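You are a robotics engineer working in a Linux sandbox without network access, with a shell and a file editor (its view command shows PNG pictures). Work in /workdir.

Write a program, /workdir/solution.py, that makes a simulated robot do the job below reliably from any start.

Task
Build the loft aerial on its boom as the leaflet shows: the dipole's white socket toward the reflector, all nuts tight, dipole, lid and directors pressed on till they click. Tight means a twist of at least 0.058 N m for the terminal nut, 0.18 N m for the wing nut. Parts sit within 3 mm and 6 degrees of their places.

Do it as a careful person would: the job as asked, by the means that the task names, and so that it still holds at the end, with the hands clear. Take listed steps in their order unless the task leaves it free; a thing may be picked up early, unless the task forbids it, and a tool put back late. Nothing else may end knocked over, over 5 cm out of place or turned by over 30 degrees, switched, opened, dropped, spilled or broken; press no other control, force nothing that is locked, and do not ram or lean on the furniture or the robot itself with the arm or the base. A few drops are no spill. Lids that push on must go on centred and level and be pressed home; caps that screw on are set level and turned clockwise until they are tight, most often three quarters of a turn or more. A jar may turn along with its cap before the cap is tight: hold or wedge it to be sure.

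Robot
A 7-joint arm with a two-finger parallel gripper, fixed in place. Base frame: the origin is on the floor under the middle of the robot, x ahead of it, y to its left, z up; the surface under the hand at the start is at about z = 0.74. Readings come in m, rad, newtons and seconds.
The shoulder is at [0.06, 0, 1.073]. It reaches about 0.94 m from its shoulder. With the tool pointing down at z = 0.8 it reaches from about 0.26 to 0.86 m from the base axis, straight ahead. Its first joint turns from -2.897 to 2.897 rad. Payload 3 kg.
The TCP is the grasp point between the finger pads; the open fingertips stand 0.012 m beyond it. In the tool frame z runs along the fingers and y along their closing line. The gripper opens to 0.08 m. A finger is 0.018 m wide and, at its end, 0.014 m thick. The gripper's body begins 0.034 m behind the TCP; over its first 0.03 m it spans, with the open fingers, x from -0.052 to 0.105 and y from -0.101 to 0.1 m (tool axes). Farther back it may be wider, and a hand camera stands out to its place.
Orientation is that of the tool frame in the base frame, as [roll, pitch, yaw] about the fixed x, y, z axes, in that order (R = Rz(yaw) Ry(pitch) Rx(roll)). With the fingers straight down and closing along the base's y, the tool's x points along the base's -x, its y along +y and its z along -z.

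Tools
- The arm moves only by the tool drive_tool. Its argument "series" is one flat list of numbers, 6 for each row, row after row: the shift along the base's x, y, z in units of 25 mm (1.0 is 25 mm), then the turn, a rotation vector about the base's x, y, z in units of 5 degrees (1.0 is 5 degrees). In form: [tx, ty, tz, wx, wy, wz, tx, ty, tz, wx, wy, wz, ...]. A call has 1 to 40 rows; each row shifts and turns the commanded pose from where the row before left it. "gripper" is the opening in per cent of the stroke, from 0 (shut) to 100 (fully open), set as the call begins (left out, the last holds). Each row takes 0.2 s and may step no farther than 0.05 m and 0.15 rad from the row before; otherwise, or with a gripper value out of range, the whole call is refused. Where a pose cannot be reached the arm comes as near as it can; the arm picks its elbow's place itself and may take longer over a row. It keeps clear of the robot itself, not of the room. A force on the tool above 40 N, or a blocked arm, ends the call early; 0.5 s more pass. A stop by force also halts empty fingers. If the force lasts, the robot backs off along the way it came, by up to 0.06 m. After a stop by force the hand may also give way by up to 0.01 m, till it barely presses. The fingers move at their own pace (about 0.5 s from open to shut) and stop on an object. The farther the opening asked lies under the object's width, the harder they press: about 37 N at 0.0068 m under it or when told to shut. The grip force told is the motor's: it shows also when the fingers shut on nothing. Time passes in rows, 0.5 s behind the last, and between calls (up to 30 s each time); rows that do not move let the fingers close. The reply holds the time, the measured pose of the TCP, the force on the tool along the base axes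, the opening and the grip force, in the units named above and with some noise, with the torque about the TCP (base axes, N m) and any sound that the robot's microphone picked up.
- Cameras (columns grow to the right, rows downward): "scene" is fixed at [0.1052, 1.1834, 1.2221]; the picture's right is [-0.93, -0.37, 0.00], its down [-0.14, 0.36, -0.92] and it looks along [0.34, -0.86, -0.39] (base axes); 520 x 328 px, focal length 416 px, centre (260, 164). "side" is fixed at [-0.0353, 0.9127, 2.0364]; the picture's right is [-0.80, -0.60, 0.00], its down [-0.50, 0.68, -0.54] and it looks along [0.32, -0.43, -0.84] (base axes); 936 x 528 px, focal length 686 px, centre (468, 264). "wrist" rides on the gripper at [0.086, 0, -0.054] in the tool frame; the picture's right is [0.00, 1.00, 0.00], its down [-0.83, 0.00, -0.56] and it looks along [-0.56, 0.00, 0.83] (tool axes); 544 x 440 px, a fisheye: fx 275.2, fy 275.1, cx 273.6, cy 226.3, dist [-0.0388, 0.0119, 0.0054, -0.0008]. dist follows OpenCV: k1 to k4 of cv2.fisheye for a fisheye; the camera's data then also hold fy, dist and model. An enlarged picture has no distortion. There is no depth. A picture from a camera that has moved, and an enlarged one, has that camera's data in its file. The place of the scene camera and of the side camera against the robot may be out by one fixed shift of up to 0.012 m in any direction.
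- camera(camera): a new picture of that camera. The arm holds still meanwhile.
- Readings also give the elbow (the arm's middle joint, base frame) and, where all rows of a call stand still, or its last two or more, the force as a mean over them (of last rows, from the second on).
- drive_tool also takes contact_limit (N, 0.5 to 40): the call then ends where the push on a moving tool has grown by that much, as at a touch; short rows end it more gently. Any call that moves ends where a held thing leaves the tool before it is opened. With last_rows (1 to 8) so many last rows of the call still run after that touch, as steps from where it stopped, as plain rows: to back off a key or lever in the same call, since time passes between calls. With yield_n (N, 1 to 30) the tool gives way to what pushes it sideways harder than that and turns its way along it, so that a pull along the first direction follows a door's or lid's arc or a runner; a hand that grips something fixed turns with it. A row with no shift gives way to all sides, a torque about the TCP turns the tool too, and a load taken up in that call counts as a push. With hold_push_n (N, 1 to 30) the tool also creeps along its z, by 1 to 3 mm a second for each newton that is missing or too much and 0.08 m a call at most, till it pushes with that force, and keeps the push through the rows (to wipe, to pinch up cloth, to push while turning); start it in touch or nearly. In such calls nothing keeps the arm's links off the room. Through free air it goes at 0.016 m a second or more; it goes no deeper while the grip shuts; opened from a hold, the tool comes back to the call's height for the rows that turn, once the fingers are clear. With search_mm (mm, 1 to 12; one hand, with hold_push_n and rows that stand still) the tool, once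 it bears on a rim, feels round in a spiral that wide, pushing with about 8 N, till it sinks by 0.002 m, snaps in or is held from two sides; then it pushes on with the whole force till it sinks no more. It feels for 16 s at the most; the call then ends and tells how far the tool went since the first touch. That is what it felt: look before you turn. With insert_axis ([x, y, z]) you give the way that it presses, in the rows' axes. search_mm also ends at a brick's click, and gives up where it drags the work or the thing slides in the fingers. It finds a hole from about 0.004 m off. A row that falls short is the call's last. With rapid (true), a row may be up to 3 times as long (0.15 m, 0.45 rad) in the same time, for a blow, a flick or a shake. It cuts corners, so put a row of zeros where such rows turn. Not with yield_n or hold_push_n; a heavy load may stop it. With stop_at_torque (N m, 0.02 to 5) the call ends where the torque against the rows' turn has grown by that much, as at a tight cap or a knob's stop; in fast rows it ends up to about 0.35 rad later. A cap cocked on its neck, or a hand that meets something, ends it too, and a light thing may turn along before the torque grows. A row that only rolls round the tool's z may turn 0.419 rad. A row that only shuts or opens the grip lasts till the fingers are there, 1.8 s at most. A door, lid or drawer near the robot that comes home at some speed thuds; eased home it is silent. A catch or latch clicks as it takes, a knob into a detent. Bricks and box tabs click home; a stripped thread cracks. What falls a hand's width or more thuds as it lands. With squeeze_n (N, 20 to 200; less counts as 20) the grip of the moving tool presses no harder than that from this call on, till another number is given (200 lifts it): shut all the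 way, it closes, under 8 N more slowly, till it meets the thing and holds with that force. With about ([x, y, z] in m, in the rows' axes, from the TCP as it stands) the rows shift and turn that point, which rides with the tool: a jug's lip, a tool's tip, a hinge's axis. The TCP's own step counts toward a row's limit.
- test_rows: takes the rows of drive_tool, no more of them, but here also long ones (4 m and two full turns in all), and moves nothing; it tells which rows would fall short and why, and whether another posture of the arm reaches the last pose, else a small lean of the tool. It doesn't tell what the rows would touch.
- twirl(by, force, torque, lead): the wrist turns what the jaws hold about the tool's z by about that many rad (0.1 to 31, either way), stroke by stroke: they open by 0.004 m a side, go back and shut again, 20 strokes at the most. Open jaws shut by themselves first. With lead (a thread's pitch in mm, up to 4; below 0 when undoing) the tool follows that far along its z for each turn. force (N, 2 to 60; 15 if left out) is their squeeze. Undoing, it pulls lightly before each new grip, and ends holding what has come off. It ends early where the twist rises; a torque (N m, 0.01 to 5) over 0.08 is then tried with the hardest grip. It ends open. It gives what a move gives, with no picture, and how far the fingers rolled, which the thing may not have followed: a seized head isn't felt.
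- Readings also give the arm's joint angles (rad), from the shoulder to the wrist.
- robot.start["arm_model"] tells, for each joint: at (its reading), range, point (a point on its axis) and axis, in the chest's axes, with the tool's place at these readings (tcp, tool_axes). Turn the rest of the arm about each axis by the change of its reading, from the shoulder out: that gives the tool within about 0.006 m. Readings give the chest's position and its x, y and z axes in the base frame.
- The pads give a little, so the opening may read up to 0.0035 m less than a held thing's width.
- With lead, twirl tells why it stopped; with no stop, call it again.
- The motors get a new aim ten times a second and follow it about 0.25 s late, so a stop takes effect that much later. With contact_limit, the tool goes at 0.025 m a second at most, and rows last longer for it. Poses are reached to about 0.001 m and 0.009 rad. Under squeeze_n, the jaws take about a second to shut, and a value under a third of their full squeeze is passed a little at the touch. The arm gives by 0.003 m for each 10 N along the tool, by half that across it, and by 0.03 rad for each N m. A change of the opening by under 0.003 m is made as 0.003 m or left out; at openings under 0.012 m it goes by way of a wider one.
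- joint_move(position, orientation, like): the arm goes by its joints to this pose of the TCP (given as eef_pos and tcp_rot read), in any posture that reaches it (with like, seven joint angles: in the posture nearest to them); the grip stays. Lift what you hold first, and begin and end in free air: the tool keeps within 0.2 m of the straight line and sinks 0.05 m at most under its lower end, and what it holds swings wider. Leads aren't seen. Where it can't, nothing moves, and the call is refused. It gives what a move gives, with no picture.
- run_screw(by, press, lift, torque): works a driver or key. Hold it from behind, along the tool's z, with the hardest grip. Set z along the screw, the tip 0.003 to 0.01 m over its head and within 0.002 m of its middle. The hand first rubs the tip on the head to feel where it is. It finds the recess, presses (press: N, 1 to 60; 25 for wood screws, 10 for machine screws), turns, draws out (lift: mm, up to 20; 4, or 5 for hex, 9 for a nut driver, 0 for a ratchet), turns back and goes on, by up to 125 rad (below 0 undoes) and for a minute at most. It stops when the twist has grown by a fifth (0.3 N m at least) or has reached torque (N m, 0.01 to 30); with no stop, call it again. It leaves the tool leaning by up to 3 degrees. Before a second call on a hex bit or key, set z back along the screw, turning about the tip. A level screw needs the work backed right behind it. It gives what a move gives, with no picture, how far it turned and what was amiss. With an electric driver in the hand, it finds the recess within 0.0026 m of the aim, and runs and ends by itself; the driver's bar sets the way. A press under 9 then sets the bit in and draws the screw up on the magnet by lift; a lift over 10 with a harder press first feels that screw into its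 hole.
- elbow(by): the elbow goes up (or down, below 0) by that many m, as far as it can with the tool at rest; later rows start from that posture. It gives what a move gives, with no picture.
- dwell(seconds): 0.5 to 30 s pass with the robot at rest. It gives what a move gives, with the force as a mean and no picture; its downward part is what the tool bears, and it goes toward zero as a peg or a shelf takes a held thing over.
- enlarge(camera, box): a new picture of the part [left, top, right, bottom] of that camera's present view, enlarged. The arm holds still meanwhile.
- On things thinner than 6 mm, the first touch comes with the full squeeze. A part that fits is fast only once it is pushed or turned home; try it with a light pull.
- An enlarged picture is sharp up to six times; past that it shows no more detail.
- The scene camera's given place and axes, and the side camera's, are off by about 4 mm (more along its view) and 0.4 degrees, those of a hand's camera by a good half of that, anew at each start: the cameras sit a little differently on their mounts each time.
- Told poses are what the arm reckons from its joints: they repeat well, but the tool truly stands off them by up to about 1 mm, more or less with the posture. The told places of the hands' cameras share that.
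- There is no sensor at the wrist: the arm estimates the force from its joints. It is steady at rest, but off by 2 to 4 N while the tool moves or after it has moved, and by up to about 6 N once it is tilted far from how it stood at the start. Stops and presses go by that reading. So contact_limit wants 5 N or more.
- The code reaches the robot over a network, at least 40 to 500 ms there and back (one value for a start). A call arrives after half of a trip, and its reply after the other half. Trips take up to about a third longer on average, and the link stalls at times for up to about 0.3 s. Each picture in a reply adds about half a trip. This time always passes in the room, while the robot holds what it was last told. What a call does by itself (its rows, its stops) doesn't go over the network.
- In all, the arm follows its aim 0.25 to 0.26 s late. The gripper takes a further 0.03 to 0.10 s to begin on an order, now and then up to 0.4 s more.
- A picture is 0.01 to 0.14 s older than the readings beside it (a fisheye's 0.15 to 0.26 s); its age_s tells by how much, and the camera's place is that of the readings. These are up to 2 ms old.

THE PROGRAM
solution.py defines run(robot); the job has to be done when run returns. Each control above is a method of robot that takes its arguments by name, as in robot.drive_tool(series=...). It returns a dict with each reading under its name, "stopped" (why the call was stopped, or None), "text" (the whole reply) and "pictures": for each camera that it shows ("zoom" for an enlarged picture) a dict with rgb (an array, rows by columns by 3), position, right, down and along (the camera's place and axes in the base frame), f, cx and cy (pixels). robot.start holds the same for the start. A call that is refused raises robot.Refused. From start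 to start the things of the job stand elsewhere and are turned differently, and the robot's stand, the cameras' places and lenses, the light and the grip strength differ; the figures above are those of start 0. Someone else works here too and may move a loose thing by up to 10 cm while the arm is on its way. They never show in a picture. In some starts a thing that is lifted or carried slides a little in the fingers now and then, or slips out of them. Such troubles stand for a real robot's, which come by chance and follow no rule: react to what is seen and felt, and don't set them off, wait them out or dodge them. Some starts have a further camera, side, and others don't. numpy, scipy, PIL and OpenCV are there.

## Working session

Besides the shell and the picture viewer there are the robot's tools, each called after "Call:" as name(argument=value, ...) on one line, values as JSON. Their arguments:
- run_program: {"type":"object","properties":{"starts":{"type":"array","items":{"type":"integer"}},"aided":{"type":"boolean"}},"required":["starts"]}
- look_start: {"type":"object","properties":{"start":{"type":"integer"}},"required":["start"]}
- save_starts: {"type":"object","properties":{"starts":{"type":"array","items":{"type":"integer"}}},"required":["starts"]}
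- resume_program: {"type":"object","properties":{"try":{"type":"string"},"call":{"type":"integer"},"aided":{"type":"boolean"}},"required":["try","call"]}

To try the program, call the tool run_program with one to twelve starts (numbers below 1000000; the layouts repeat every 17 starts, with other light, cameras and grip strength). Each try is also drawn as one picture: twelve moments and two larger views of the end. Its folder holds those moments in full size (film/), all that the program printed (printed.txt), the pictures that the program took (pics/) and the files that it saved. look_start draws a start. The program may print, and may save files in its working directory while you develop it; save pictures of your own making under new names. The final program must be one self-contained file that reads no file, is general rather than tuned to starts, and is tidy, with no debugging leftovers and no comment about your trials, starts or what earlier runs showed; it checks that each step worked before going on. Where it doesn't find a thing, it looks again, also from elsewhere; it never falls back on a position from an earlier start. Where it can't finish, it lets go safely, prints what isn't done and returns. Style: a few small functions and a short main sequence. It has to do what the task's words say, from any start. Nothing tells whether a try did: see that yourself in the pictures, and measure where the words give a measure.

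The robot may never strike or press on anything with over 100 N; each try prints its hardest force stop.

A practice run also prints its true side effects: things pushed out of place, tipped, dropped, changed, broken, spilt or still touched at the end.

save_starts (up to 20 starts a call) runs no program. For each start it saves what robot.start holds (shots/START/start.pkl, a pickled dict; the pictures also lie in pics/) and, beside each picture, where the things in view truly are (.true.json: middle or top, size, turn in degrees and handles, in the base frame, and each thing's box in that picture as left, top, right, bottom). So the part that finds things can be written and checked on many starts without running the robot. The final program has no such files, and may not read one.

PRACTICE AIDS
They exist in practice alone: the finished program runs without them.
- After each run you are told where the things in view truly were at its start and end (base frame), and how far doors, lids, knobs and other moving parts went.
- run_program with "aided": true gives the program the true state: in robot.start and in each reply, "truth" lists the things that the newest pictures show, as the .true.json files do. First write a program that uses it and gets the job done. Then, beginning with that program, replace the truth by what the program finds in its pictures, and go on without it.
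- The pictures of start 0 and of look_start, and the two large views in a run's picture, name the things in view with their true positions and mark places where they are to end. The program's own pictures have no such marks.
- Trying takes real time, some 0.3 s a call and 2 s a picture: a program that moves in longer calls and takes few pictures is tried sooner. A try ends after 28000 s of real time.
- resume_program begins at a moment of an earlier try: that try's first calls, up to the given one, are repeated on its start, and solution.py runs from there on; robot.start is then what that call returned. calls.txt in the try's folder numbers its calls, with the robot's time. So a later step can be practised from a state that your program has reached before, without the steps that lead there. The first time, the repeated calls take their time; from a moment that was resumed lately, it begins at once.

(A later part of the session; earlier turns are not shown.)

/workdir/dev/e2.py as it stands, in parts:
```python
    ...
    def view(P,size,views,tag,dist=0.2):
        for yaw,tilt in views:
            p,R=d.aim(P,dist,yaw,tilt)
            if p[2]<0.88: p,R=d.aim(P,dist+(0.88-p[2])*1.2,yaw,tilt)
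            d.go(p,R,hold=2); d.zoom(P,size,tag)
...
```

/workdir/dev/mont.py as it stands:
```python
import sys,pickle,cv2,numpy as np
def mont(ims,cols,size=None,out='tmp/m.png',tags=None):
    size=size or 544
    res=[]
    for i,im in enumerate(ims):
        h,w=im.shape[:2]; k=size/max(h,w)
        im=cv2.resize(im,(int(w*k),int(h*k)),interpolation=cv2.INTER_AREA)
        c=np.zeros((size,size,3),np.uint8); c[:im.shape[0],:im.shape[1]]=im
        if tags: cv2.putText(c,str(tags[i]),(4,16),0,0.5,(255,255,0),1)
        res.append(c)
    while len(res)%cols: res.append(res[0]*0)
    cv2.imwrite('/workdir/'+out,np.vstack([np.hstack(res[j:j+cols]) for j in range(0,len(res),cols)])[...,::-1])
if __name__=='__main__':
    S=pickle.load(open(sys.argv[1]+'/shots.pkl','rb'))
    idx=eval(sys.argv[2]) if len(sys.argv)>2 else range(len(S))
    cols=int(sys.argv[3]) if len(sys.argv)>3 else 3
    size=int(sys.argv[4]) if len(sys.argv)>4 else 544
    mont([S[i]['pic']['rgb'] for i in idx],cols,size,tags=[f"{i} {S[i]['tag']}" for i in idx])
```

```bash
mkdir -p /workdir/src; cd /workdir; cat > src/a_geom.py <<'EOF'
"""Builds the loft aerial on its boom, in the order of the leaflet.

Every part has a small solid model. Parts are found by their colours in pictures of the hand's
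camera and measured by fitting the model's edges, on the table and again between the fingers.
Grasps are chosen by testing a model of hand and arm against the models of all that was found.
"""
import itertools

import cv2
import numpy as np
from scipy.spatial import ConvexHull
from scipy.spatial.transform import Rotation

MM = 0.001
X, Y, Z = np.eye(3)


# ---------------------------------------------------------------- poses (4 x 4 matrices)

def shift(x=0.0, y=0.0, z=0.0):
    T = np.eye(4)
    T[:3, 3] = x, y, z
    return T


def turn(axis, degrees):
    T = np.eye(4)
    T[:3, :3] = Rotation.from_rotvec(np.radians(degrees) * np.asarray(axis, float)).as_matrix()
    return T


def nudge(step):
    """The pose given by a shift and a rotation vector."""
    T = shift(*step[:3])
    T[:3, :3] = Rotation.from_rotvec(step[3:6]).as_matrix()
    return T


def inv(T):
    out = np.eye(4)
    out[:3, :3] = T[:3, :3].T
    out[:3, 3] = -T[:3, :3].T @ T[:3, 3]
    return out


def apply(T, points):
    return np.asarray(points, float) @ T[:3, :3].T + T[:3, 3]


def rotvec(T):
    return Rotation.from_matrix(T[:3, :3]).as_rotvec()


def gap(A, B):
    """Distance (m) and angle (degrees) between two poses."""
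    return np.linalg.norm(A[:3, 3] - B[:3, 3]), np.degrees(np.linalg.norm(rotvec(inv(A) @ B)))


def heading(v):
    return np.degrees(np.arctan2(v[1], v[0]))


def wrap(degrees):
    return (degrees + 180) % 360 - 180


def pointing_down(point, yaw, lean=0.0):
    """A tool pose. At yaw 0 the camera is on the -x side; a positive lean lowers the camera."""
    return shift(*point) @ turn(Z, yaw) @ turn(Y, 180 - lean)


# ---------------------------------------------------------------- solid models

def box(x, y, z):
    return np.array(list(itertools.product(x, y, z)), float)


def rod(a, b, radius, end_radius=None, sides=32):
    a, b = np.array(a, float), np.array(b, float)
    u = np.cross(b - a, X if abs((b - a)[0]) < 0.9 * np.linalg.norm(b - a) else Z)
    v = np.cross(b - a, u)
    angles = np.linspace(0, 2 * np.pi, sides, endpoint=False)[:, None]
    ring = np.cos(angles) * u / np.linalg.norm(u) + np.sin(angles) * v / np.linalg.norm(v)
    return np.vstack([a + radius * ring, b + (end_radius or radius) * ring])


def post(x, y, z, radius, end_radius=None):
    return rod((x, y, z[0]), (x, y, z[1]), radius, end_radius)


class Shape:
    """A union of convex solids, each given as (colour, corner points in mm)."""

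    def __init__(self, solids, spacing=1.0):
        self.colours = [colour for colour, _ in solids]
        self.solids = [points * MM for _, points in solids]
        hulls = [ConvexHull(points) for points in self.solids]
        planes = [np.unique(hull.equations.round(7), axis=0) for hull in hulls]
        self.planes = np.vstack(planes)
        self.first_plane = np.cumsum([0] + [len(p) for p in planes[:-1]])
        edges = [self.edge_points(hull, spacing * MM) for hull in hulls]
        self.owner = np.concatenate([np.full(len(e), i) for i, e in enumerate(edges)])
        self.points, self.tangents, self.face_a, self.face_b = np.vstack(edges).transpose(1, 0, 2)
        self.sharp = (self.face_a * self.face_b).sum(1) < 0.85
        self.corners = np.vstack(self.solids)

    @staticmethod
    def edge_points(hull, spacing):
        """Points along a hull's edges, each with its tangent and the normals on both sides."""
        found, run = [], 0.0
        normals = hull.equations[:, :3]
        for i, neighbours in enumerate(hull.neighbors):
            for k, j in enumerate(neighbours):
                if j > i and normals[i] @ normals[j] < 0.99999:
                    a, b = hull.points[np.delete(hull.simplices[i], k)]
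                    length = np.linalg.norm(b - a)
                    run += length / spacing
                    count, run = int(run), run % 1
                    found += [(a + (b - a) * (n + 0.5) / count, (b - a) / length, normals[i], normals[j])
                              for n in range(count)]
        return np.array(found).reshape(-1, 4, 3)

    def hides(self, points, eye, margin=-0.05 * MM):
        """For each point, whether the shape lies between it and the eye."""
        near = (points @ self.planes[:, :3].T + self.planes[:, 3] - margin).astype(np.float32)
        slope = (self.planes[:, :3] @ eye + self.planes[:, 3] - margin).astype(np.float32) - near
        crossing = -near / np.where(slope == 0, 1e-12, slope)
        enter = np.maximum.reduceat(np.where(slope < 0, crossing, 0), self.first_plane, axis=1)
        leave = np.minimum.reduceat(np.where(slope >= 0, crossing, 1), self.first_plane, axis=1)
        return (np.maximum(enter, 0) < np.minimum(leave, 1)).any(1)
EOF
cat > src/b_models.py <<'EOF'


# ---------------------------------------------------------------- the aerial's parts

SIDES = (-1, 1)
DIPOLE_X = 80
DIRECTOR_X = (140, 190, 240, 290, 340, 390, 440)


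def boom_shape():
    """Origin at the foot of the stud, x toward the directors."""
    solids = [("metal", box((-60, 456), (-7.5, 7.5), (-15, 0))), ("metal", post(0, 0, (-1, 10), 3))]
    solids += [("black", box(x, (-7.6, 7.6), (-15.1, 0.1))) for x in ((-62, -60), (456, 458))]
    solids += [("metal", post(x, 0, (-1, 4), 2.4)) for x in (DIPOLE_X,) + DIRECTOR_X]
    for x in (40, 364):
        solids += [("brass", box((x - 20, x + 20), (-35, 35), (-81, -78))),
                   ("brass", post(x, 0, (-79, -17), 11))]
    return Shape(solids, 2.0)


def finger_shape():
    """The finger on the +y side, with its pad's face at y = 0."""
    return Shape([("black", box((-8.8, 8.8), (0, 9), (-7, 12))),
                  ("grey", box((-8.8, 8.8), (9, 14), (-7, 12))),
                  ("grey", np.vstack([box((-8.8, 8.8), (9, 14), (-7,)), box((-10, 10), (19, 26), (-25,))]))], 0.7)


def reflector_shape():
    """Origin under the bracket's hole, where it rests on the boom."""
    solids = [("metal", box((-44, 16), (-10, 10), (0, 2))), ("dark", post(0, 0, (1, 2.1), 4))]
    solids += [("dark", box((-44, 16), (8 * s, 10 * s), (-12, 1))) for s in SIDES]
    solids += [("dark", box((-46, -44), (-120, 120), (37, 45)))]
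    solids += [("dark", box((-46, -44), (8 * s, 25 * s), (-44, 44))) for s in SIDES]
    solids += [("metal", box((-46, -18), (12 * s, 120 * s), (-45, -43))) for s in SIDES]
    return Shape(solids, 2.0)


def wing_nut_shape():
    solids = [("brass", post(0, 0, (0, 10), 7))]
    wing = ((6.5, 1), (11, 3), (17, 12), (16, 16.5), (12, 17.5), (6.5, 9.5))
    solids += [("brass", np.array([(s * x, y, z) for x, z in wing for y in (-1.5, 1.5)])) for s in SIDES]
    return Shape(solids, 0.5)


def dipole_shape():
    """Origin where it rests on the boom; the socket points along -x."""
    solids = [("black", box((-24, 24), (-35, 35), (0, 12))), ("black", box((-21.5, 21.5), (-32.5, 32.5), (11, 15))),
              ("white", rod((-23, 0, 8), (-38, 0, 8), 5))]
    solids += [("black", box((-20, 20), (8 * s, 12 * s), (-12, 1))) for s in SIDES]
    solids += [("brass", post(0, 17 * s, (14, 24), 2)) for s in SIDES]
    solids += [("metal", rod((16 * s, -102, 8), (16 * s, 102, 8), 4)) for s in SIDES]
    arc = [(16 * np.cos(a), 102 + 16 * np.sin(a)) for a in np.linspace(0, np.pi, 5)]
    solids += [("metal", rod((a[0], s * a[1], 8), (b[0], s * b[1], 8), 4, sides=8))
               for s in SIDES for a, b in zip(arc, arc[1:])]
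    return Shape(solids, 1.5)


def board_shape():
    solids = [("green", box((-16, 16), (-28, 28), (0, 1.6))), ("black", box((-7, 7), (-4.5, 4.5), (1, 13.5)))]
    return Shape(solids + [("dark", post(0, 17 * s, (1, 1.7), 2.75)) for s in SIDES], 0.8)


def terminal_nut_shape():
    return Shape([("brass", post(0, 0, (0, 5), 5)), ("brass", post(0, 0, (4, 18), 6.8))], 0.5)


def lid_shape():
    return Shape([("grey", box((-24, 24), (-35, 35), (0, 30)))], 1.0)


def director_shape(colour, length):
    """Origin where it rests on the boom; the rod lies along y."""
    solids = [(colour, box((-10, 10), (-11.8, 11.8), (0, 17)))]
    solids += [(colour, box((-10, 10), (7.8 * s, 11.8 * s), (-12, 0))) for s in SIDES]
    return Shape(solids + [("metal", rod((0, -length / 2, 11.2), (0, length / 2, 11.2), 4))], 0.8)
EOF
cat > src/c_fit.py <<'EOF'


# ---------------------------------------------------------------- fitting models to pictures

class View:
    """An enlarged (undistorted) picture of the hand's camera with the poses that go with it."""

    def __init__(self, picture, tool, opening):
        self.rgb, self.tool, self.opening = picture["rgb"], tool, opening
        self.f, self.centre = picture["f"], np.array([picture["cx"], picture["cy"]]) - 0.5
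        self.told = shift(*picture["position"])
        axes = np.column_stack([picture["right"], picture["down"], picture["along"]])
        self.told[:3, :3] = Rotation.from_matrix(axes).as_matrix()
        self.camera = self.told
        self.smooth = cv2.GaussianBlur(self.rgb.astype(np.float32), (0, 0), 0.9)

    def project(self, points):
        q = apply(inv(self.camera), points)
        return self.centre + self.f * q[..., :2] / np.maximum(q[..., 2:], 1e-3)

    def shows(self, pixels, border=3):
        return ((pixels > border) & (pixels < np.array(self.rgb.shape[1::-1]) - 1 - border)).all(-1)

    def fingers(self):
        return [(FINGER, self.tool @ turn(Z, a) @ shift(y=self.opening / 2)) for a in (0, 180)]


def outline(view, shape, T, blockers, limit=500):
    """Indices of the shape's edge points that the view shows."""
    eye = apply(inv(T), view.camera[:3, 3])
    sight = eye - shape.points
    front_a, front_b = (shape.face_a * sight).sum(1) > 0, (shape.face_b * sight).sum(1) > 0
    index = np.flatnonzero((front_a != front_b) | (shape.sharp & front_a))
    index = index[view.shows(view.project(apply(T, shape.points[index])))]
    index = index[::len(index) // (2 * limit) + 1]
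    index = index[~shape.hides(shape.points[index], eye)]
    for other, pose in blockers:
        local = apply(inv(pose) @ T, shape.points[index])
        index = index[~other.hides(local, apply(inv(pose), view.camera[:3, 3]), 0.5 * MM)]
    return index


class Edges:
    """The steps in brightness or colour found across each visible model edge, within a reach."""

    def __init__(self, view, shape, T, blockers, reach):
        self.index = outline(view, shape, T, blockers)
        self.points = shape.points[self.index]
        self.pixels = view.project(apply(T, self.points))
        along = view.project(apply(T, self.points + 0.1 * MM * shape.tangents[self.index])) - self.pixels
        along /= np.linalg.norm(along, axis=1, keepdims=True) + 1e-9
        self.normals = along[:, ::-1] * (1, -1)
        self.offsets = self.strengths = np.zeros((0, 1))
        if len(self.index):
            self.search(view, along, np.arange(-int(reach) - 2, int(reach) + 3))

    def search(self, view, along, steps):
        line = self.pixels[:, None] + steps[:, None] * self.normals[:, None]
        profile = sum(cv2.remap(view.smooth, (line + k * along[:, None]).astype(np.float32), None,
                                cv2.INTER_LINEAR, borderMode=cv2.BORDER_REPLICATE) for k in (-2, 0, 2)) / 3
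        slope = np.linalg.norm(profile[:, 2:] - profile[:, :-2], axis=2)
        before, here, after = slope[:, :-2], slope[:, 1:-1], slope[:, 2:]
        peak = (here > before) & (here >= after)
        self.offsets = steps[2:-2] + peak * 0.5 * (after - before) / (2 * here - before - after + 1e-6)
        contrast = (here / (profile[:, 2:-2].mean(2) + 40)) ** 2
        self.strengths = peak * contrast / (contrast + 0.15 ** 2)

    def misfit(self, view, T):
        return ((view.project(apply(T, self.points)) - self.pixels) * self.normals).sum(1)

    def match(self, misfit, width):
        """The way to the likeliest step from each edge point, and how far to trust it."""
        way = self.offsets - misfit[:, None]
        weight = self.strengths * np.exp(-0.5 * (way / width) ** 2)
        total = weight.sum(1)
        return (weight * way).sum(1) / (total + 1e-9), total / (total + 0.25)


def fit(scene, spread, widths=(8, 4, 2, 1.2)):
    """Finds the parameters for which scene(parameters), a list of (view, shape, pose, blockers),
    lies best on the pictures' edges. Returns them with the share of edge points that found one."""
    spread = np.asarray(spread, float)
    values = np.zeros(len(spread))
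    for width in widths:
        edges = [Edges(*item, 3 * width) for item in scene(values)]

        def misfits(at):
            return [e.misfit(view, T) for e, (view, _, T, _) in zip(edges, scene(at))]

        here = np.concatenate(misfits(values))
        if len(here) < 10:
            return values, 0.0
        slopes = np.column_stack([(np.concatenate(misfits(values + 0.01 * step)) - here) / 0.01
                                  for step in np.diag(spread)])
        for _ in range(6):
            way, trust = np.hstack([e.match(m, width) for e, m in zip(edges, misfits(values))])
            weighted = slopes.T * trust / (3 * width) ** 2
            values = values + spread * np.linalg.solve(weighted @ slopes + np.eye(len(spread)),
                                                       weighted @ way - values / spread)
    misfits(values)
    return values, float(np.mean(trust > 0.4))
EOF
cat > dev/tools.py <<'EOF'
import sys,pickle,glob,json,time
sys.path.insert(0,'/workdir/dev')
from mont import mont
for _f in sorted(glob.glob('/workdir/src/[a-y]_*.py')): exec(compile(open(_f).read(),_f,'exec'))
np.set_printoptions(precision=4,suppress=True,linewidth=160)
if 'FINGER' not in globals(): FINGER=finger_shape(); BOOM=boom_shape()
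def toolpose(p,r):
    T=shift(*p); T[:3,:3]=Rotation.from_euler('xyz',r).as_matrix(); return T
def load(run):
    S=pickle.load(open(f'/workdir/runs/{run}/shots.pkl','rb'))
    V=[]
    for s in S:
        v=View(s['pic'],toolpose(s['pos'],s['rot']),s.get('w',0.08)); v.tag=s['tag']; v.truth=s.get('truth'); V.append(v)
    return V
def draw(view,items,k=1,gamma=0.75):
    im=cv2.resize((255*(view.rgb/255.)**gamma).astype('u1'),None,fx=k,fy=k,interpolation=cv2.INTER_CUBIC)
    for shape,T,bl in items:
        idx=outline(view,shape,T,bl,5000)
        for p in (view.project(apply(T,shape.points[idx]))+0.5)*k-0.5:
            cv2.circle(im,(int(p[0]*16),int(p[1]*16)),12,(255,0,255),-1,cv2.LINE_AA,4)
    return im
EOF
cat > dev/cal0.py <<'EOF'
exec(open('/workdir/dev/tools.py').read())
V=load('005_start0')[:16]; V4=load('004_start0'); V+=V4[2:7]
B0=shift(0.422,0.4668,0.821)@turn(Z,-90.2)
f0=[v.f for v in V]
def scene(p):
    B=B0@nudge(np.r_[p[:3],0,0,p[3]]); C=nudge(p[4:10])
    for v,f in zip(V,f0): v.camera=v.told@C; v.f=f*(1+p[10])
    return [(v,BOOM,B,v.fingers()) for v in V]
t=time.time()
p,s=fit(scene,[.003,.003,.003,.01,.003,.003,.005,.005,.005,.005,.01],(10,6,4,2,1.2,1))
print(p*1000,s,time.time()-t)
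it=scene(p); print(it[0][2])
pickle.dump((p,it[0][2]),open('tmp/cal0.pkl','wb'))
mont([draw(it[i][0],[it[i][1:]],1.5) for i in (1,2,13,18)],2,816)
EOF
python3 dev/cal0.py
```

```text
[ 1.2627 -2.5902 -0.987   3.7067 -0.96   -1.6346 -2.2626  5.5319 -2.0291 -2.1297 12.2227] 0.7074626865671642 0.5488078594207764
[[ 0.0002  1.      0.      0.4194]
 [-1.      0.0002  0.      0.4655]
 [ 0.      0.      1.      0.82  ]
 [ 0.      0.      0.      1.    ]]
```

View /workdir/tmp/m.png

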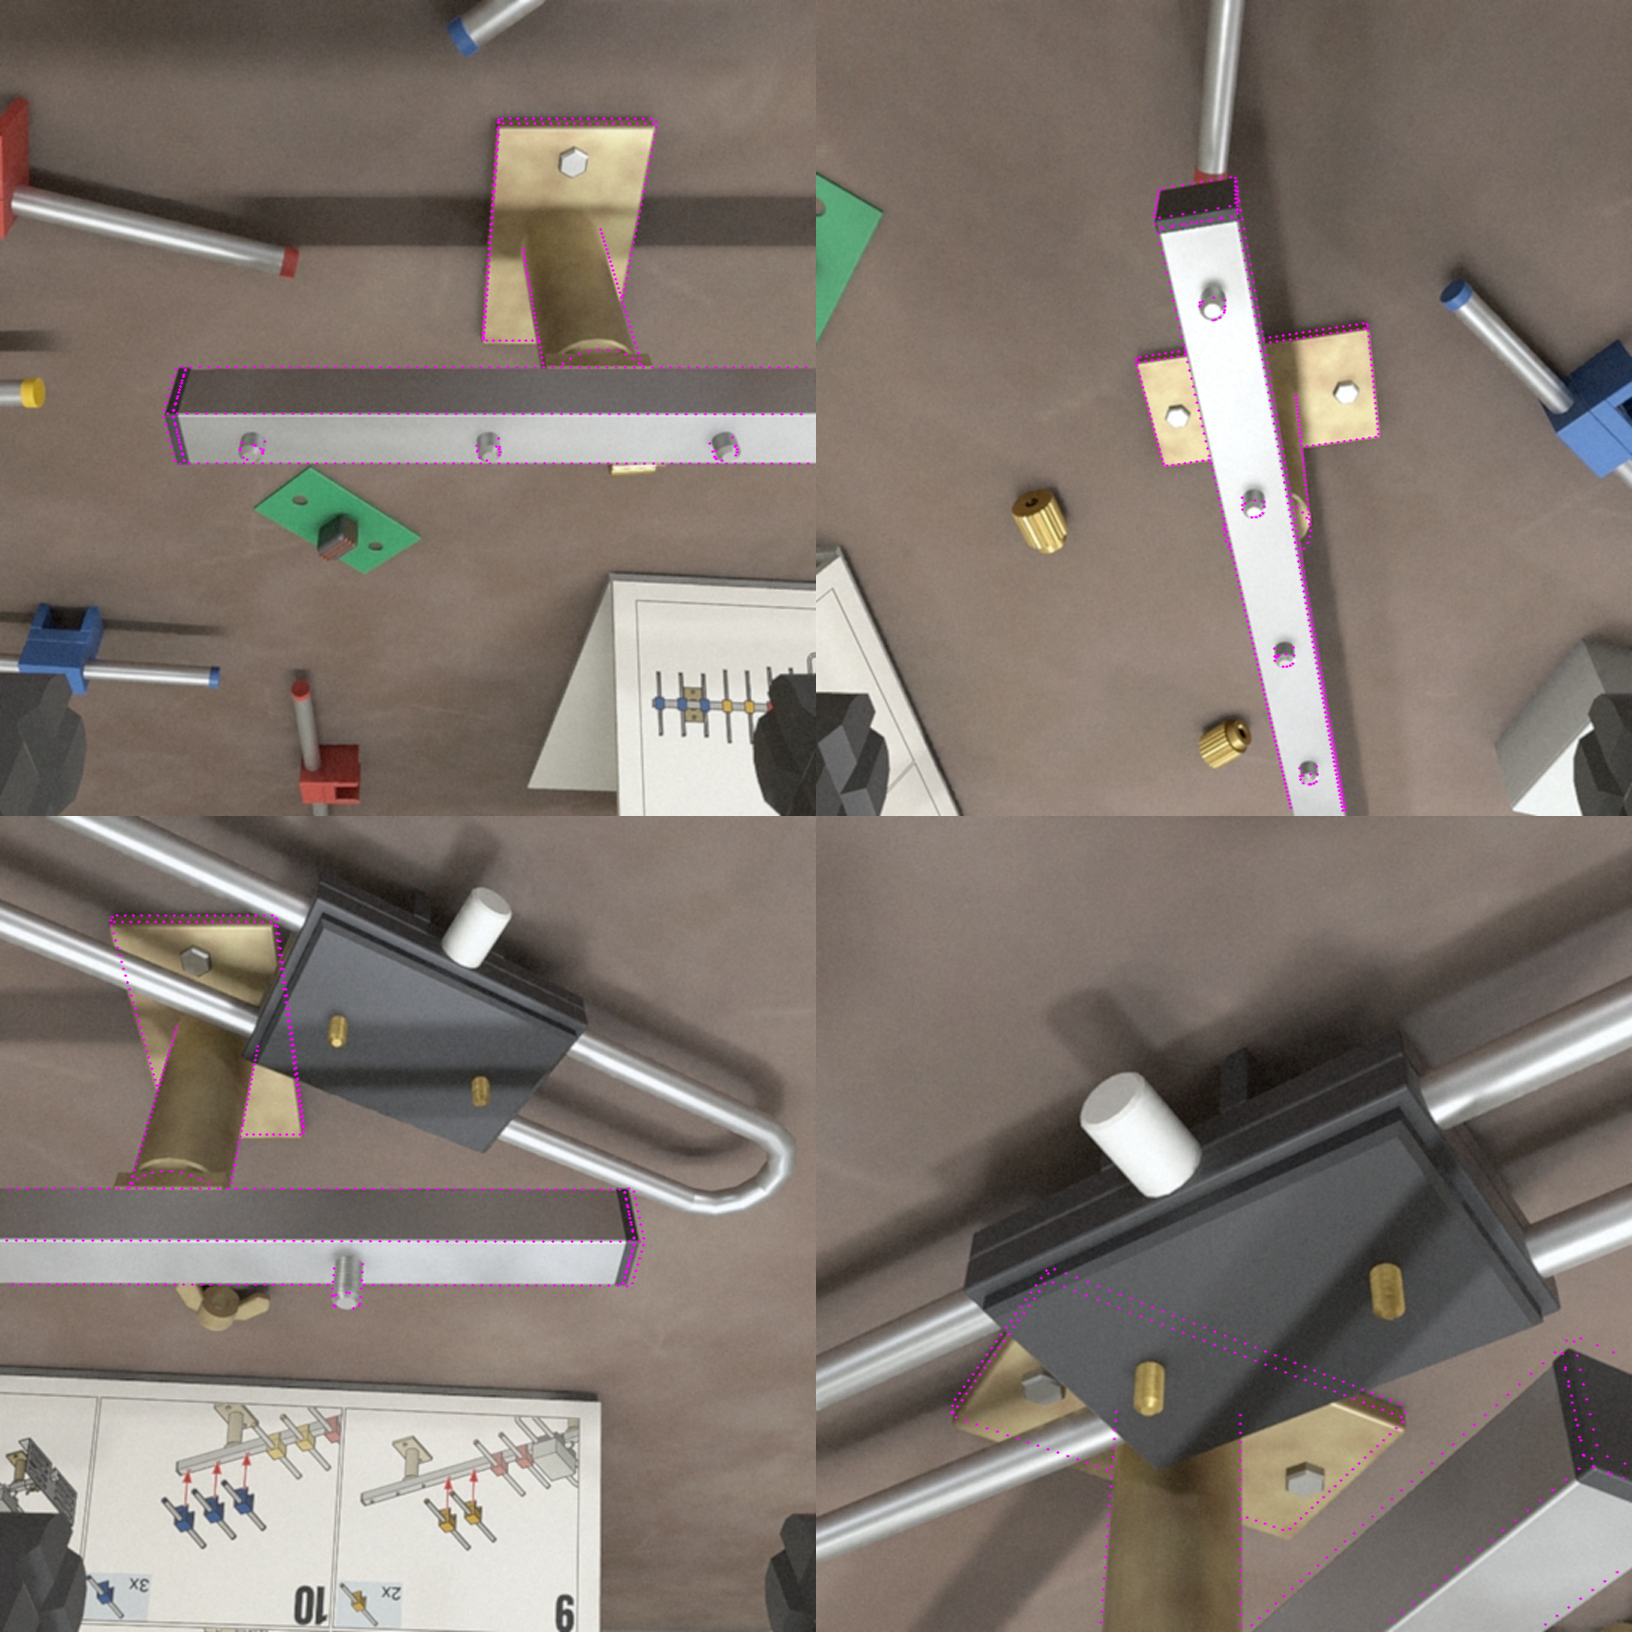

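```bash
cd /workdir; cat > dev/shapefit.py <<'EOF'
exec(open('/workdir/dev/tools.py').read())
def shapefit(builder,P,views,posefn,spread,spacing=1.0,widths=(8,5,3,2,1.2,1,1),blockers=lambda v:[],sd=1.0,fixed=()):
    """posefn(q)-> list of poses per view (may set cameras)"""
    names=[k for k in P if k not in fixed]; spread=np.r_[[sd]*len(names),spread]; vals=np.zeros(len(spread)); n=len(names)
    def par(x): return {**P,**{k:P[k]+x[i] for i,k in enumerate(names)}}
    for w in widths:
        base=builder(**par(vals)); S=Shape(base,spacing)
        Ts=posefn(vals[n:]); E=[Edges(v,S,T,blockers(v),3*w) for v,T in zip(views,Ts)]
        def mis(x):
            new=builder(**par(x)); pts=S.points.copy()
            for i,((_,a),(_,b)) in enumerate(zip(base,new)):
                A=np.linalg.lstsq(np.c_[a*MM,np.ones(len(a))],b*MM,rcond=None)[0]; m=S.owner==i
                pts[m]=np.c_[S.points[m],np.ones(m.sum())]@A
            out=[]
            for e,v,T in zip(E,views,posefn(x[n:])):
                e.points=pts[e.index]; out.append(e.misfit(v,T))
            return out
        here=np.concatenate(mis(vals))
        J=np.column_stack([(np.concatenate(mis(vals+0.01*s))-here)/0.01 for s in np.diag(spread)])
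        for _ in range(6):
            way,tr=np.hstack([e.match(m,w) for e,m in zip(E,mis(vals))])
            W=J.T*tr/(1.5*w)**2; H=W@J+np.eye(len(spread))
            vals=vals+spread*np.linalg.solve(H,W@way-vals/spread)
    sig=np.sqrt(np.diag(np.linalg.inv(H)))*spread
    print('  '.join(f'{k}={P[k]+vals[i]:.2f}±{sig[i]:.2f}' for i,k in enumerate(names)),'| share',np.mean(tr>0.4).round(2))
    return Shape(builder(**par(vals)),spacing),vals[n:],posefn(vals[n:])
EOF
cat > dev/cal1.py <<'EOF'
exec(open('/workdir/dev/shapefit.py').read())
V=load('005_start0')[:16]; V4=load('004_start0'); V+=V4[2:7]
B0=shift(0.4194,0.4655,0.82)@turn(Z,-90)
f0=[v.f for v in V]
def boom(x0,x1,w,h,cap,cw,sr,sh,pr,ph,fa,fb,fx,fy,fz,ft,lr,d0,p0,ps):
    s=[("metal", box((x0+cap, x1-cap), (-w, w), (-h, 0))), ("metal", post(0, 0, (-1, sh-0.7), sr)),("metal", post(0, 0, (sh-0.7,sh), sr,sr-0.7))]
    s += [("black", box(x, (-w-cw, w+cw), (-h-cw, cw))) for x in ((x0, x0+cap), (x1-cap, x1))]
    s += [("metal", post(x, 0, (-1, ph), pr)) for x in [d0]+[p0+ps*i for i in range(7)]]
    for x in (fa, fb):
        s += [("brass", box((x - fx, x + fx), (-fy, fy), (fz, fz+ft))), ("brass", post(x, 0, (-79, -17), lr))]
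    return s
P=dict(x0=-61,x1=457.5,w=7.5,h=15,cap=2.5,cw=0.1,sr=3,sh=10,pr=2.4,ph=4,fa=40,fb=364,fx=20,fy=35,fz=-80,ft=3,lr=11,d0=80,p0=140,ps=50)
def posefn(p):
    B=B0@nudge(np.r_[p[:3],0,0,p[3]]); C=nudge(p[4:10])
    for v,f in zip(V,f0): v.camera=v.told@C; v.f=f*(1+p[10])
    return [shift(*p[11+3*i:14+3*i])@B for i in range(len(V))]
for fs in (0.02,1e-6):
    S,q,Ts=shapefit(boom,P,V,posefn,[.003,.003,.003,.01,.003,.003,.005,.005,.005,.005,fs]+[.0003]*3*len(V),spacing=1.0,blockers=lambda v:v.fingers())
    print(q[:11]*1000); print(q[11:].reshape(-1,3).T*1000)
    pickle.dump(q,open(f'tmp/cal_{int(fs>0.01)}.pkl','wb'))
EOF
python3 dev/cal1.py
```

```text
x0=-61.03±0.08  x1=457.04±0.20  w=7.23±0.01  h=14.70±0.04  cap=2.65±0.06  cw=0.16±0.04  sr=2.46±0.03  sh=10.84±0.09  pr=2.54±0.02  ph=4.48±0.08  fa=39.43±0.06  fb=364.54±0.16  fx=19.56±0.02  fy=34.57±0.03  fz=-75.65±0.10  ft=0.22±0.08  lr=10.92±0.02  d0=79.65±0.16  p0=139.56±0.12  ps=50.00±0.03 | share 0.87
[ 0.3187 -0.0113 -0.458  -0.3452 -0.7121 -2.4076  0.6917  2.871  -3.3453 -2.005   2.9815]
[[ 0.102   0.1454  0.1574  0.0737 -0.1706 -0.1158  0.1423  0.1252  0.1608 -0.0816  0.2754  0.3383 -0.3289 -0.3902 -0.1555 -0.0358  0.3567  0.0109  0.055
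  -0.3889 -0.2765]
 [-0.0192 -0.02    0.0409 -0.0338 -0.2231 -0.0626 -0.0473  0.2347  0.2392 -0.0966  0.0502 -0.0341 -0.0158 -0.0517 -0.1007 -0.2071  0.2583  0.4459 -0.0807
  -0.133  -0.1469]
 [-0.0206 -0.0002 -0.2697  0.3354 -0.2019  0.3477 -0.3718 -0.0733 -0.2343  0.082  -0.0878 -0.0638 -0.0914  0.04    0.056   0.0133  0.4774 -0.2852  0.1747
  -0.1198  0.2889]]
x0=-60.99±0.08  x1=457.01±0.20  w=7.23±0.01  h=14.69±0.04  cap=2.63±0.06  cw=0.17±0.04  sr=2.42±0.03  sh=10.96±0.09  pr=2.54±0.02  ph=4.46±0.07  fa=39.43±0.06  fb=364.54±0.16  fx=19.56±0.02  fy=34.58±0.03  fz=-75.61±0.09  ft=0.23±0.08  lr=10.92±0.02  d0=79.68±0.14  p0=139.64±0.12  ps=49.98±0.03 | share 0.87
[ 0.3182 -0.0101 -0.4519 -0.3747 -0.7111 -2.3871  1.3267  2.9823 -3.34   -1.9453  0.    ]
[[ 0.1121  0.135   0.1602  0.0864 -0.1675 -0.1387  0.1355  0.1341  0.162  -0.0832  0.2641  0.3317 -0.3317 -0.4134 -0.1606 -0.0325  0.3438  0.0343  0.0612
  -0.3792 -0.254 ]
 [-0.0071 -0.0148  0.0016 -0.0173 -0.2433 -0.0606  0.0133  0.2403  0.2389 -0.079   0.0712 -0.0323 -0.0326 -0.0534 -0.1424 -0.2123  0.2459  0.493  -0.1122
  -0.1462 -0.1541]
 [-0.0334  0.0077 -0.2767  0.3564 -0.1897  0.3575 -0.3158 -0.0564 -0.1572  0.0704 -0.0954  0.0378 -0.0651  0.0527  0.0848 -0.0318  0.4031 -0.4263  0.1066
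  -0.1013  0.2678]]
```

```bash
cd /workdir; cat > dev/cal2.py <<'EOF'
exec(open('/workdir/dev/shapefit.py').read())
V=load('004_start0'); C=nudge(pickle.load(open('tmp/cal_0.pkl','rb'))[4:10])
for v in V: v.camera=v.told@C
B=shift(0.4194,0.4652,0.8196)@turn(Z,-90)
ims=[]
def do(builder,P,idx,T0,spacing=0.6,bl=[],fixed=(),show=(0,1),widths=(14,8,5,3,2,1.2,1,1),tilt=1e-6):
    vs=[V[i] for i in idx]
    def posefn(p): return [shift(*p[6+3*i:9+3*i])@shift(*p[:3])@T0@nudge(np.r_[0,0,0,inv(T0)[:3,:3]@p[3:6]]) for i in range(len(vs))]
    S,q,Ts=shapefit(builder,P,vs,posefn,[.001,.001,1e-6,tilt,tilt,.02]+[.0002]*3*len(vs),spacing,blockers=lambda v:v.fingers()+bl,fixed=fixed,widths=widths)
    print('   ',q[:6]*1000)
    for i in show: ims.append(draw(vs[i],[(S,Ts[i],bl)]))
TZ=0.7397
def director(hx,hy,top,legi,leg,rz,rr):
    s = [('c', box((-hx, hx), (-hy, hy), (0, top)))]
    s += [('c', box((-hx, hx), (legi * k, hy * k), (-leg, 0))) for k in SIDES]
    return s + [("metal", rod((0, -85, rz), (0, 85, rz), rr))]
P=dict(hx=10,hy=11.8,top=17,legi=7.8,leg=12,rz=11.2,rr=4)
do(director,P,[21,22,23],shift(0.391,-0.052,TZ+0.01)@turn(Z,-16)@turn(Y,90)@shift(z=-0.0025),fixed=('leg',),show=(0,2))
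do(director,P,[24,25,26],shift(0.459,-0.124,TZ+0.012)@turn(Z,1),fixed=(),show=(1,))
def nut(r0,z0,r1,z1): return [("brass", post(0, 0, (0, z0+1), r0)), ("brass", post(0, 0, (z0, z1), r1))]
do(nut,dict(r0=5,z0=4,r1=6.8,z1=18),[15,16,17],shift(0.5,0.134,TZ+0.0068)@turn(Z,5)@turn(X,90)@shift(z=-0.009),0.3,show=(2,))
def wing(r,h,t,x0,z0,x1,z1,x2,z2,x3,z3,x4,z4,x5,z5):
    w=((x0,z0),(x1,z1),(x2,z2),(x3,z3),(x4,z4),(x5,z5))
    return [("brass", post(0, 0, (0, h), r))]+[("brass", np.array([(s * x, y, z) for x, z in w for y in (-t, t)])) for s in SIDES]
P=dict(r=7,h=10,t=1.5,x0=6,z0=0.5,x1=11,z1=3,x2=17,z2=12,x3=16,z3=17.5,x4=11.5,z4=17.5,x5=6,z5=9)
do(wing,P,[10,11,12],shift(0.534,0.407,TZ+0.007)@turn(Z,-113)@turn(X,90)@shift(z=-0.009),0.3,show=(0,1),tilt=0.03)
def lid(hx,hy,h): return [('g',box((-hx,hx),(-hy,hy),(0,h)))]
do(lid,dict(hx=24,hy=35,h=30),[13,14],shift(0.312,0.272,TZ)@turn(Z,-29),show=())
def board(hx,hy,t,cx,cy,ch,hr,hp): return [("green", box((-hx, hx), (-hy, hy), (0, t))), ("black", box((-cx, cx), (-cy, cy), (1, ch)))]+[("dark", post(0, hp * s, (1, t+.1), hr)) for s in SIDES]
do(board,dict(hx=16,hy=28,t=1.6,cx=7,cy=4.5,ch=13.5,hr=2.75,hp=17),[18,19,20],shift(0.544,0.032,TZ)@turn(Z,-45),show=(1,))
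def dipole(hx,hy,h,ix,iy,ih,sx,sz,sr,lx,ly,sp,sr2,sh,rx,rz,rr,ry):
    solids = [("black", box((-hx, hx), (-hy, hy), (0, h))), ("black", box((-ix, ix), (-iy, iy), (5, ih))),
              ("white", rod((-20, 0, sz), (-sx, 0, sz), sr))]
    solids += [("black", box((-lx, lx), (8 * s, ly * s), (-12, 1))) for s in SIDES]
    solids += [("brass", post(0, sp * s, (10, sh), sr2)) for s in SIDES]
    solids += [("metal", rod((rx * s, -ry, rz), (rx * s, ry, rz), rr)) for s in SIDES]
    return solids
P=dict(hx=24,hy=35,h=12,ix=21.5,iy=32.5,ih=15,sx=38,sz=8,sr=5,lx=20,ly=12,sp=17,sr2=2,sh=24,rx=16,rz=8,rr=4,ry=102)
do(dipole,P,[2,3,4,5,6],shift(0.399,0.481,TZ+0.012)@turn(Z,-28)@shift(0.007),bl=[(BOOM,B)],show=(1,2))
def refl(x1,w,t,hr,wi,sd,px,pt,top,fx,fy,ft):
    solids = [("metal", box((px, x1), (-w, w), (0, t))), ("dark", post(0, 0, (1, t+.1), hr))]
    solids += [("dark", box((px, x1), (wi * s, w * s), (sd, 1))) for s in SIDES]
    solids += [("dark", box((px-pt, px), (-120, 120), (37, top)))]
    solids += [("metal", box((px-pt, fx), (fy * s, 120 * s), (-45, ft))) for s in SIDES]
    return solids
P=dict(x1=16,w=10,t=2,hr=4,wi=8,sd=-12,px=-44,pt=2,top=45,fx=-18,fy=12,ft=-43)
do(refl,P,[7,8,9],shift(0.462,0.713,TZ+0.045)@turn(Z,-107)@shift(0.015),show=(0,1,2),widths=(20,14,8,5,3,2,1.2,1))
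mont(ims,4,480)
EOF
python3 dev/cal2.py
```

```text
hx=9.95±0.02  hy=11.97±0.01  top=16.77±0.02  legi=7.85±0.01  rz=10.80±0.02  rr=3.74±0.01 | share 0.82
    [-0.8508  0.7577 -0.     -0.      0.      1.1214]
hx=10.00±0.01  hy=12.00±0.01  top=16.55±0.04  legi=7.85±0.03  leg=12.13±0.07  rz=10.78±0.04  rr=3.98±0.01 | share 0.9
    [-1.2103 -0.1696 -0.     -0.      0.     -3.197 ]
r0=4.76±0.03  z0=3.87±0.03  r1=5.91±0.01  z1=18.04±0.03 | share 0.71
    [-1.4494  0.7635  0.     -0.     -0.      1.5012]
r=6.74±0.02  h=9.17±0.02  t=0.06±0.02  x0=6.66±0.68  z0=1.11±0.68  x1=11.48±0.74  z1=3.33±0.74  x2=17.09±0.68  z2=12.05±0.68  x3=15.96±0.76  z3=17.66±0.76  x4=11.55±0.70  z4=17.94±0.70  x5=6.41±0.69  z5=9.69±0.69 | share 0.84
    [ -0.0264   1.4145  -0.     -10.3634  -1.943   -2.6189]
hx=23.95±0.02  hy=34.85±0.04  h=30.15±0.10 | share 0.99
    [ 0.1129  1.118   0.     -0.      0.      5.0988]
hx=15.98±0.01  hy=28.01±0.02  t=0.14±0.04  cx=7.36±0.03  cy=1.50±0.02  ch=12.46±0.06  hr=3.02±0.02  hp=19.08±0.03 | share 0.91
    [-1.0449  0.6706  0.     -0.      0.     -0.8809]
hx=22.99±0.04  hy=32.89±0.08  h=11.83±0.13  ix=22.66±0.03  iy=32.85±0.04  ih=14.71±0.10  sx=37.29±0.08  sz=6.62±0.15  sr=4.96±0.05  lx=20.62±0.44  ly=10.81±0.31  sp=18.55±0.08  sr2=0.00±0.05  sh=24.00±1.00  rx=15.35±0.02  rz=7.53±0.11  rr=0.69±0.02  ry=101.68±0.62 | share 0.78
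    [-1.4709  1.3359  0.     -0.     -0.      3.1755]
x1=17.56±0.16  w=9.37±0.03  t=0.18±0.12  hr=3.80±0.09  wi=9.46±0.04  sd=-3.13±0.15  px=-51.02±0.16  pt=0.07±0.05  top=37.21±0.06  fx=-18.45±0.15  fy=10.63±0.08  ft=-45.02±0.11 | share 0.84
    [-2.3166  2.0439 -0.     -0.      0.     -4.0985]
```

View /workdir/tmp/m.png

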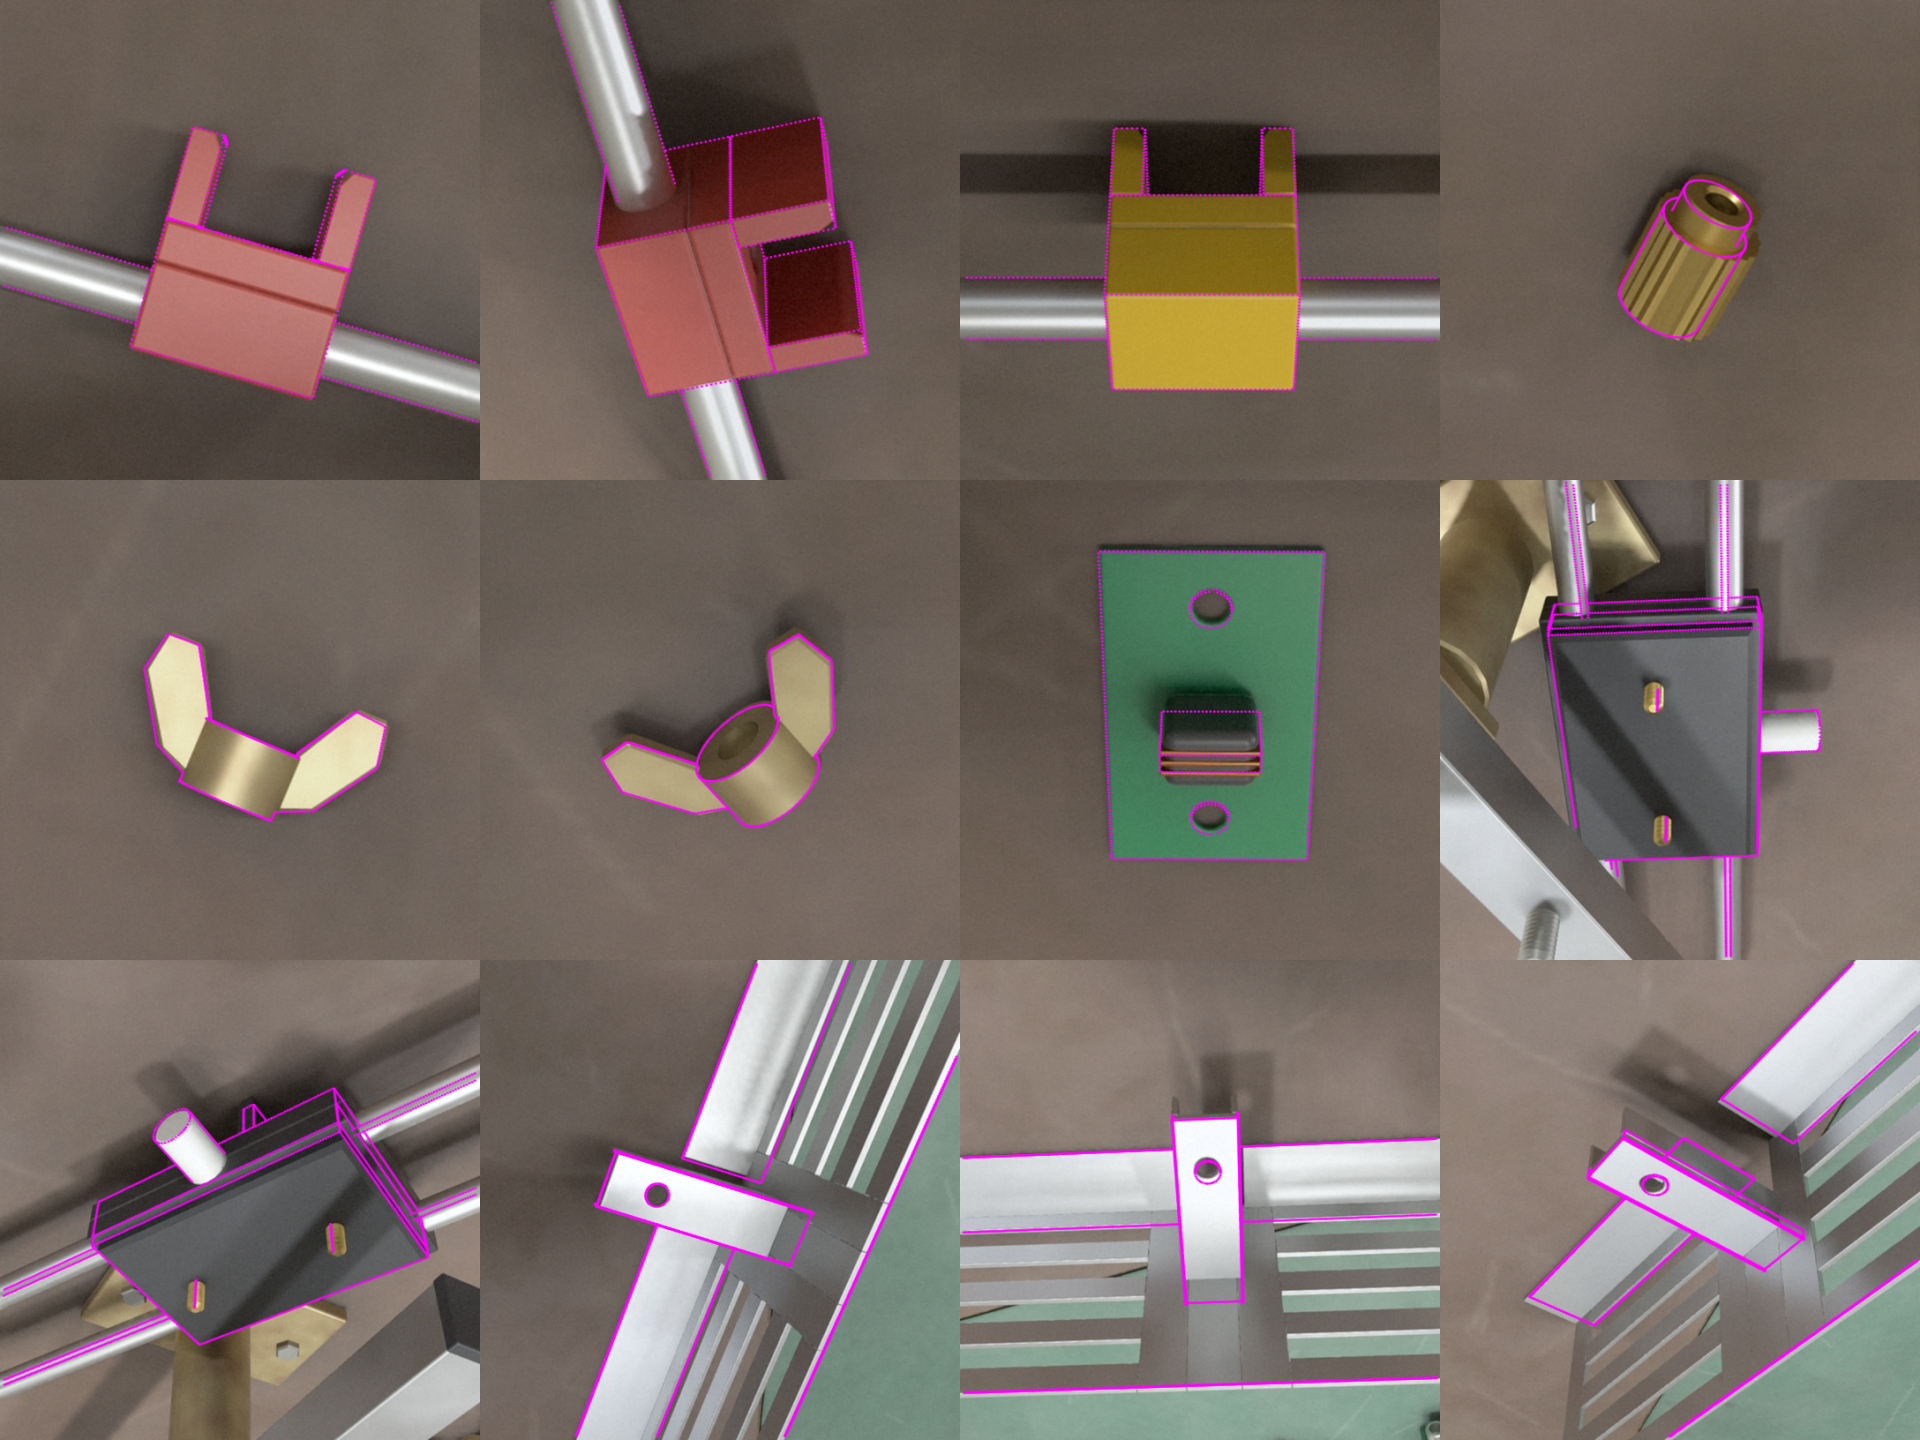

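```bash
cd /workdir; cat > dev/tri.py <<'EOF'
exec(open('/workdir/dev/tools.py').read())
def tri(obs):
    A=np.zeros((3,3));b=np.zeros(3);L=[]
    for v,u,w in obs:
        d=v.camera[:3,:3]@np.r_[(np.array([u,w])-v.centre)/v.f,1]; d/=np.linalg.norm(d)
        M=np.eye(3)-np.outer(d,d); A+=M; b+=M@v.camera[:3,3]; L.append((M,v.camera[:3,3]))
    x=np.linalg.solve(A,b)
    return x,max(np.linalg.norm(M@(x-c)) for M,c in L)
def onplane(v,u,w,T,axis,val):
    d=inv(T)[:3,:3]@v.camera[:3,:3]@np.r_[(np.array([u,w])-v.centre)/v.f,1]; c=apply(inv(T),v.camera[:3,3])
    return (c+d*(val*MM-c[axis])/d[axis])*1000
EOF
cat > dev/cal3.py <<'EOF'
exec(open('/workdir/dev/tri.py').read())
np.set_printoptions(precision=1)
V=load('004_start0'); C=nudge(pickle.load(open('tmp/cal_0.pkl','rb'))[4:10])
for v in V: v.camera=v.told@C
h,e=tri([(V[7],201,266),(V[8],280,235),(V[9],240,252)]); print(h*1000,e*1000)
T=shift(h[0],h[1],0.7397)@turn(Z,-107.2)
def P(n,*o):
    x,e=tri([(V[i],u,w) for i,u,w in o]); print(n,apply(inv(T),x)*1000,round(e*1000,2))
P('c1',(7,157,219),(8,316,178),(9,208,200)); P('c2',(7,136,279),(8,240,181),(9,168,246))
P('c3',(7,350,277),(8,318,359),(9,385,302)); P('c4',(7,327,337),(8,254,361),(9,346,338))
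P('fl',(7,231,221),(9,315,161))
P('top1',(7,435,331),(8,320,484));P('top2',(7,409,390),(8,257,486));P('top0',(7,460,276),(8,377,483))
print(onplane(V[9],95,386,T,2,1.5),onplane(V[9],156,412,T,2,1.5),onplane(V[9],380,202,T,2,1.5))
print('wall',onplane(V[8],241,156,T,0,17.5),onplane(V[8],312,154,T,0,17.5))
print('slots',[onplane(V[8],100,y,T,0,-43.5) for y in (290,305,318,345,358,385,400,437,455,490)])
a,e1=tri([(V[2],183,274),(V[3],241,258),(V[4],381,329)]); b,e2=tri([(V[2],354,366),(V[3],251,410),(V[4],222,393)])
print(a*1000,b*1000,e1*1000,e2*1000,np.linalg.norm(a-b)*1000)
m=(a+b)/2; T=shift(m[0],m[1],0.7397+0.012)@turn(Z,-27.8)
P('outer',(2,176,137),(3,366,150),(4,394,177)); P('outer2',(2,68,342),(3,113,159),(4,496,325)); P('outer3',(2,472,297),(3,360,422),(4,101,315))
P('inner',(2,180,148),(3,354,177),(4,384,213)); P('inner2',(2,79,339),(3,130,182),(4,480,336))
P('sock',(2,355,157),(3,429,282),(4,200,191))
print('studbase',onplane(V[3],243,238,T,0,0),onplane(V[4],381,308,T,0,0))
print('low',onplane(V[3],362,124,T,1,-35),onplane(V[3],119,133,T,1,-35),onplane(V[4],280,155,T,1,-12))
print('rod',onplane(V[3],322,141,T,1,-35),onplane(V[3],155,146,T,1,-35))
EOF
python3 dev/cal3.py
```

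```text
[457.  701.8 780.1] 0.6098720152489331
c1 [17.  -9.7 40.5] 0.87
c2 [16.9  9.5 40.7] 0.53
c3 [-42.9  -9.6  41.1] 0.42
c4 [-44.2   9.5  39.9] 0.52
fl [-17.2 -12.2  -1.1] 0.24
top1 [-41.3  -7.9  92.2] 0.04
top2 [-41.9   7.6  91.7] 0.05
top0 [-40.9 -21.9  92.9] 0.08
[-15.6 117.7   1.5] [-42.1 117.4   1.5] [-42.  -13.4   1.5]
wall [17.5  9.5 28.9] [17.5 -9.5 29.5]
slots [array([-43.5,  60.9,   1.1]), array([-43.5,  59.6,   9.6]), array([-43.5,  58.5,  16.6]), array([-43.5,  56.4,  30.5]), array([-43.5,  55.4,  36.8]), array([-43.5,  53.6,  49.1]), array([-43.5,  52.6,  55.6]), array([-43.5,  50.3,  70.6]), array([-43.5,  49.3,  77.4]), array([-43.5,  47.4,  89.8])]
[406.7 472.1 759.9] [401.3 485.9 792.2] 19.701165453849793 15.495619047152745 35.46159515549083
outer [-18.7  -9.8 -12.6] 40.16
outer2 [ 35.7  -9.3 -13.7] 39.82
outer3 [-29.8   9.   44.6] 25.06
inner [-16.3  -9.3  -5.1] 35.76
inner2 [31.9 -8.6 -7.8] 35.94
sock [-37.6   0.4   7.2] 1.14
studbase [  0.  -16.7  13. ] [ 0.  19.6 18.1]
low [-24.3 -35.    1.6] [ 23.8 -35.    1.4] [ 12.9 -12.  -68.4]
rod [-16.1 -35.    8.4] [ 16.  -35.    7.8]
```

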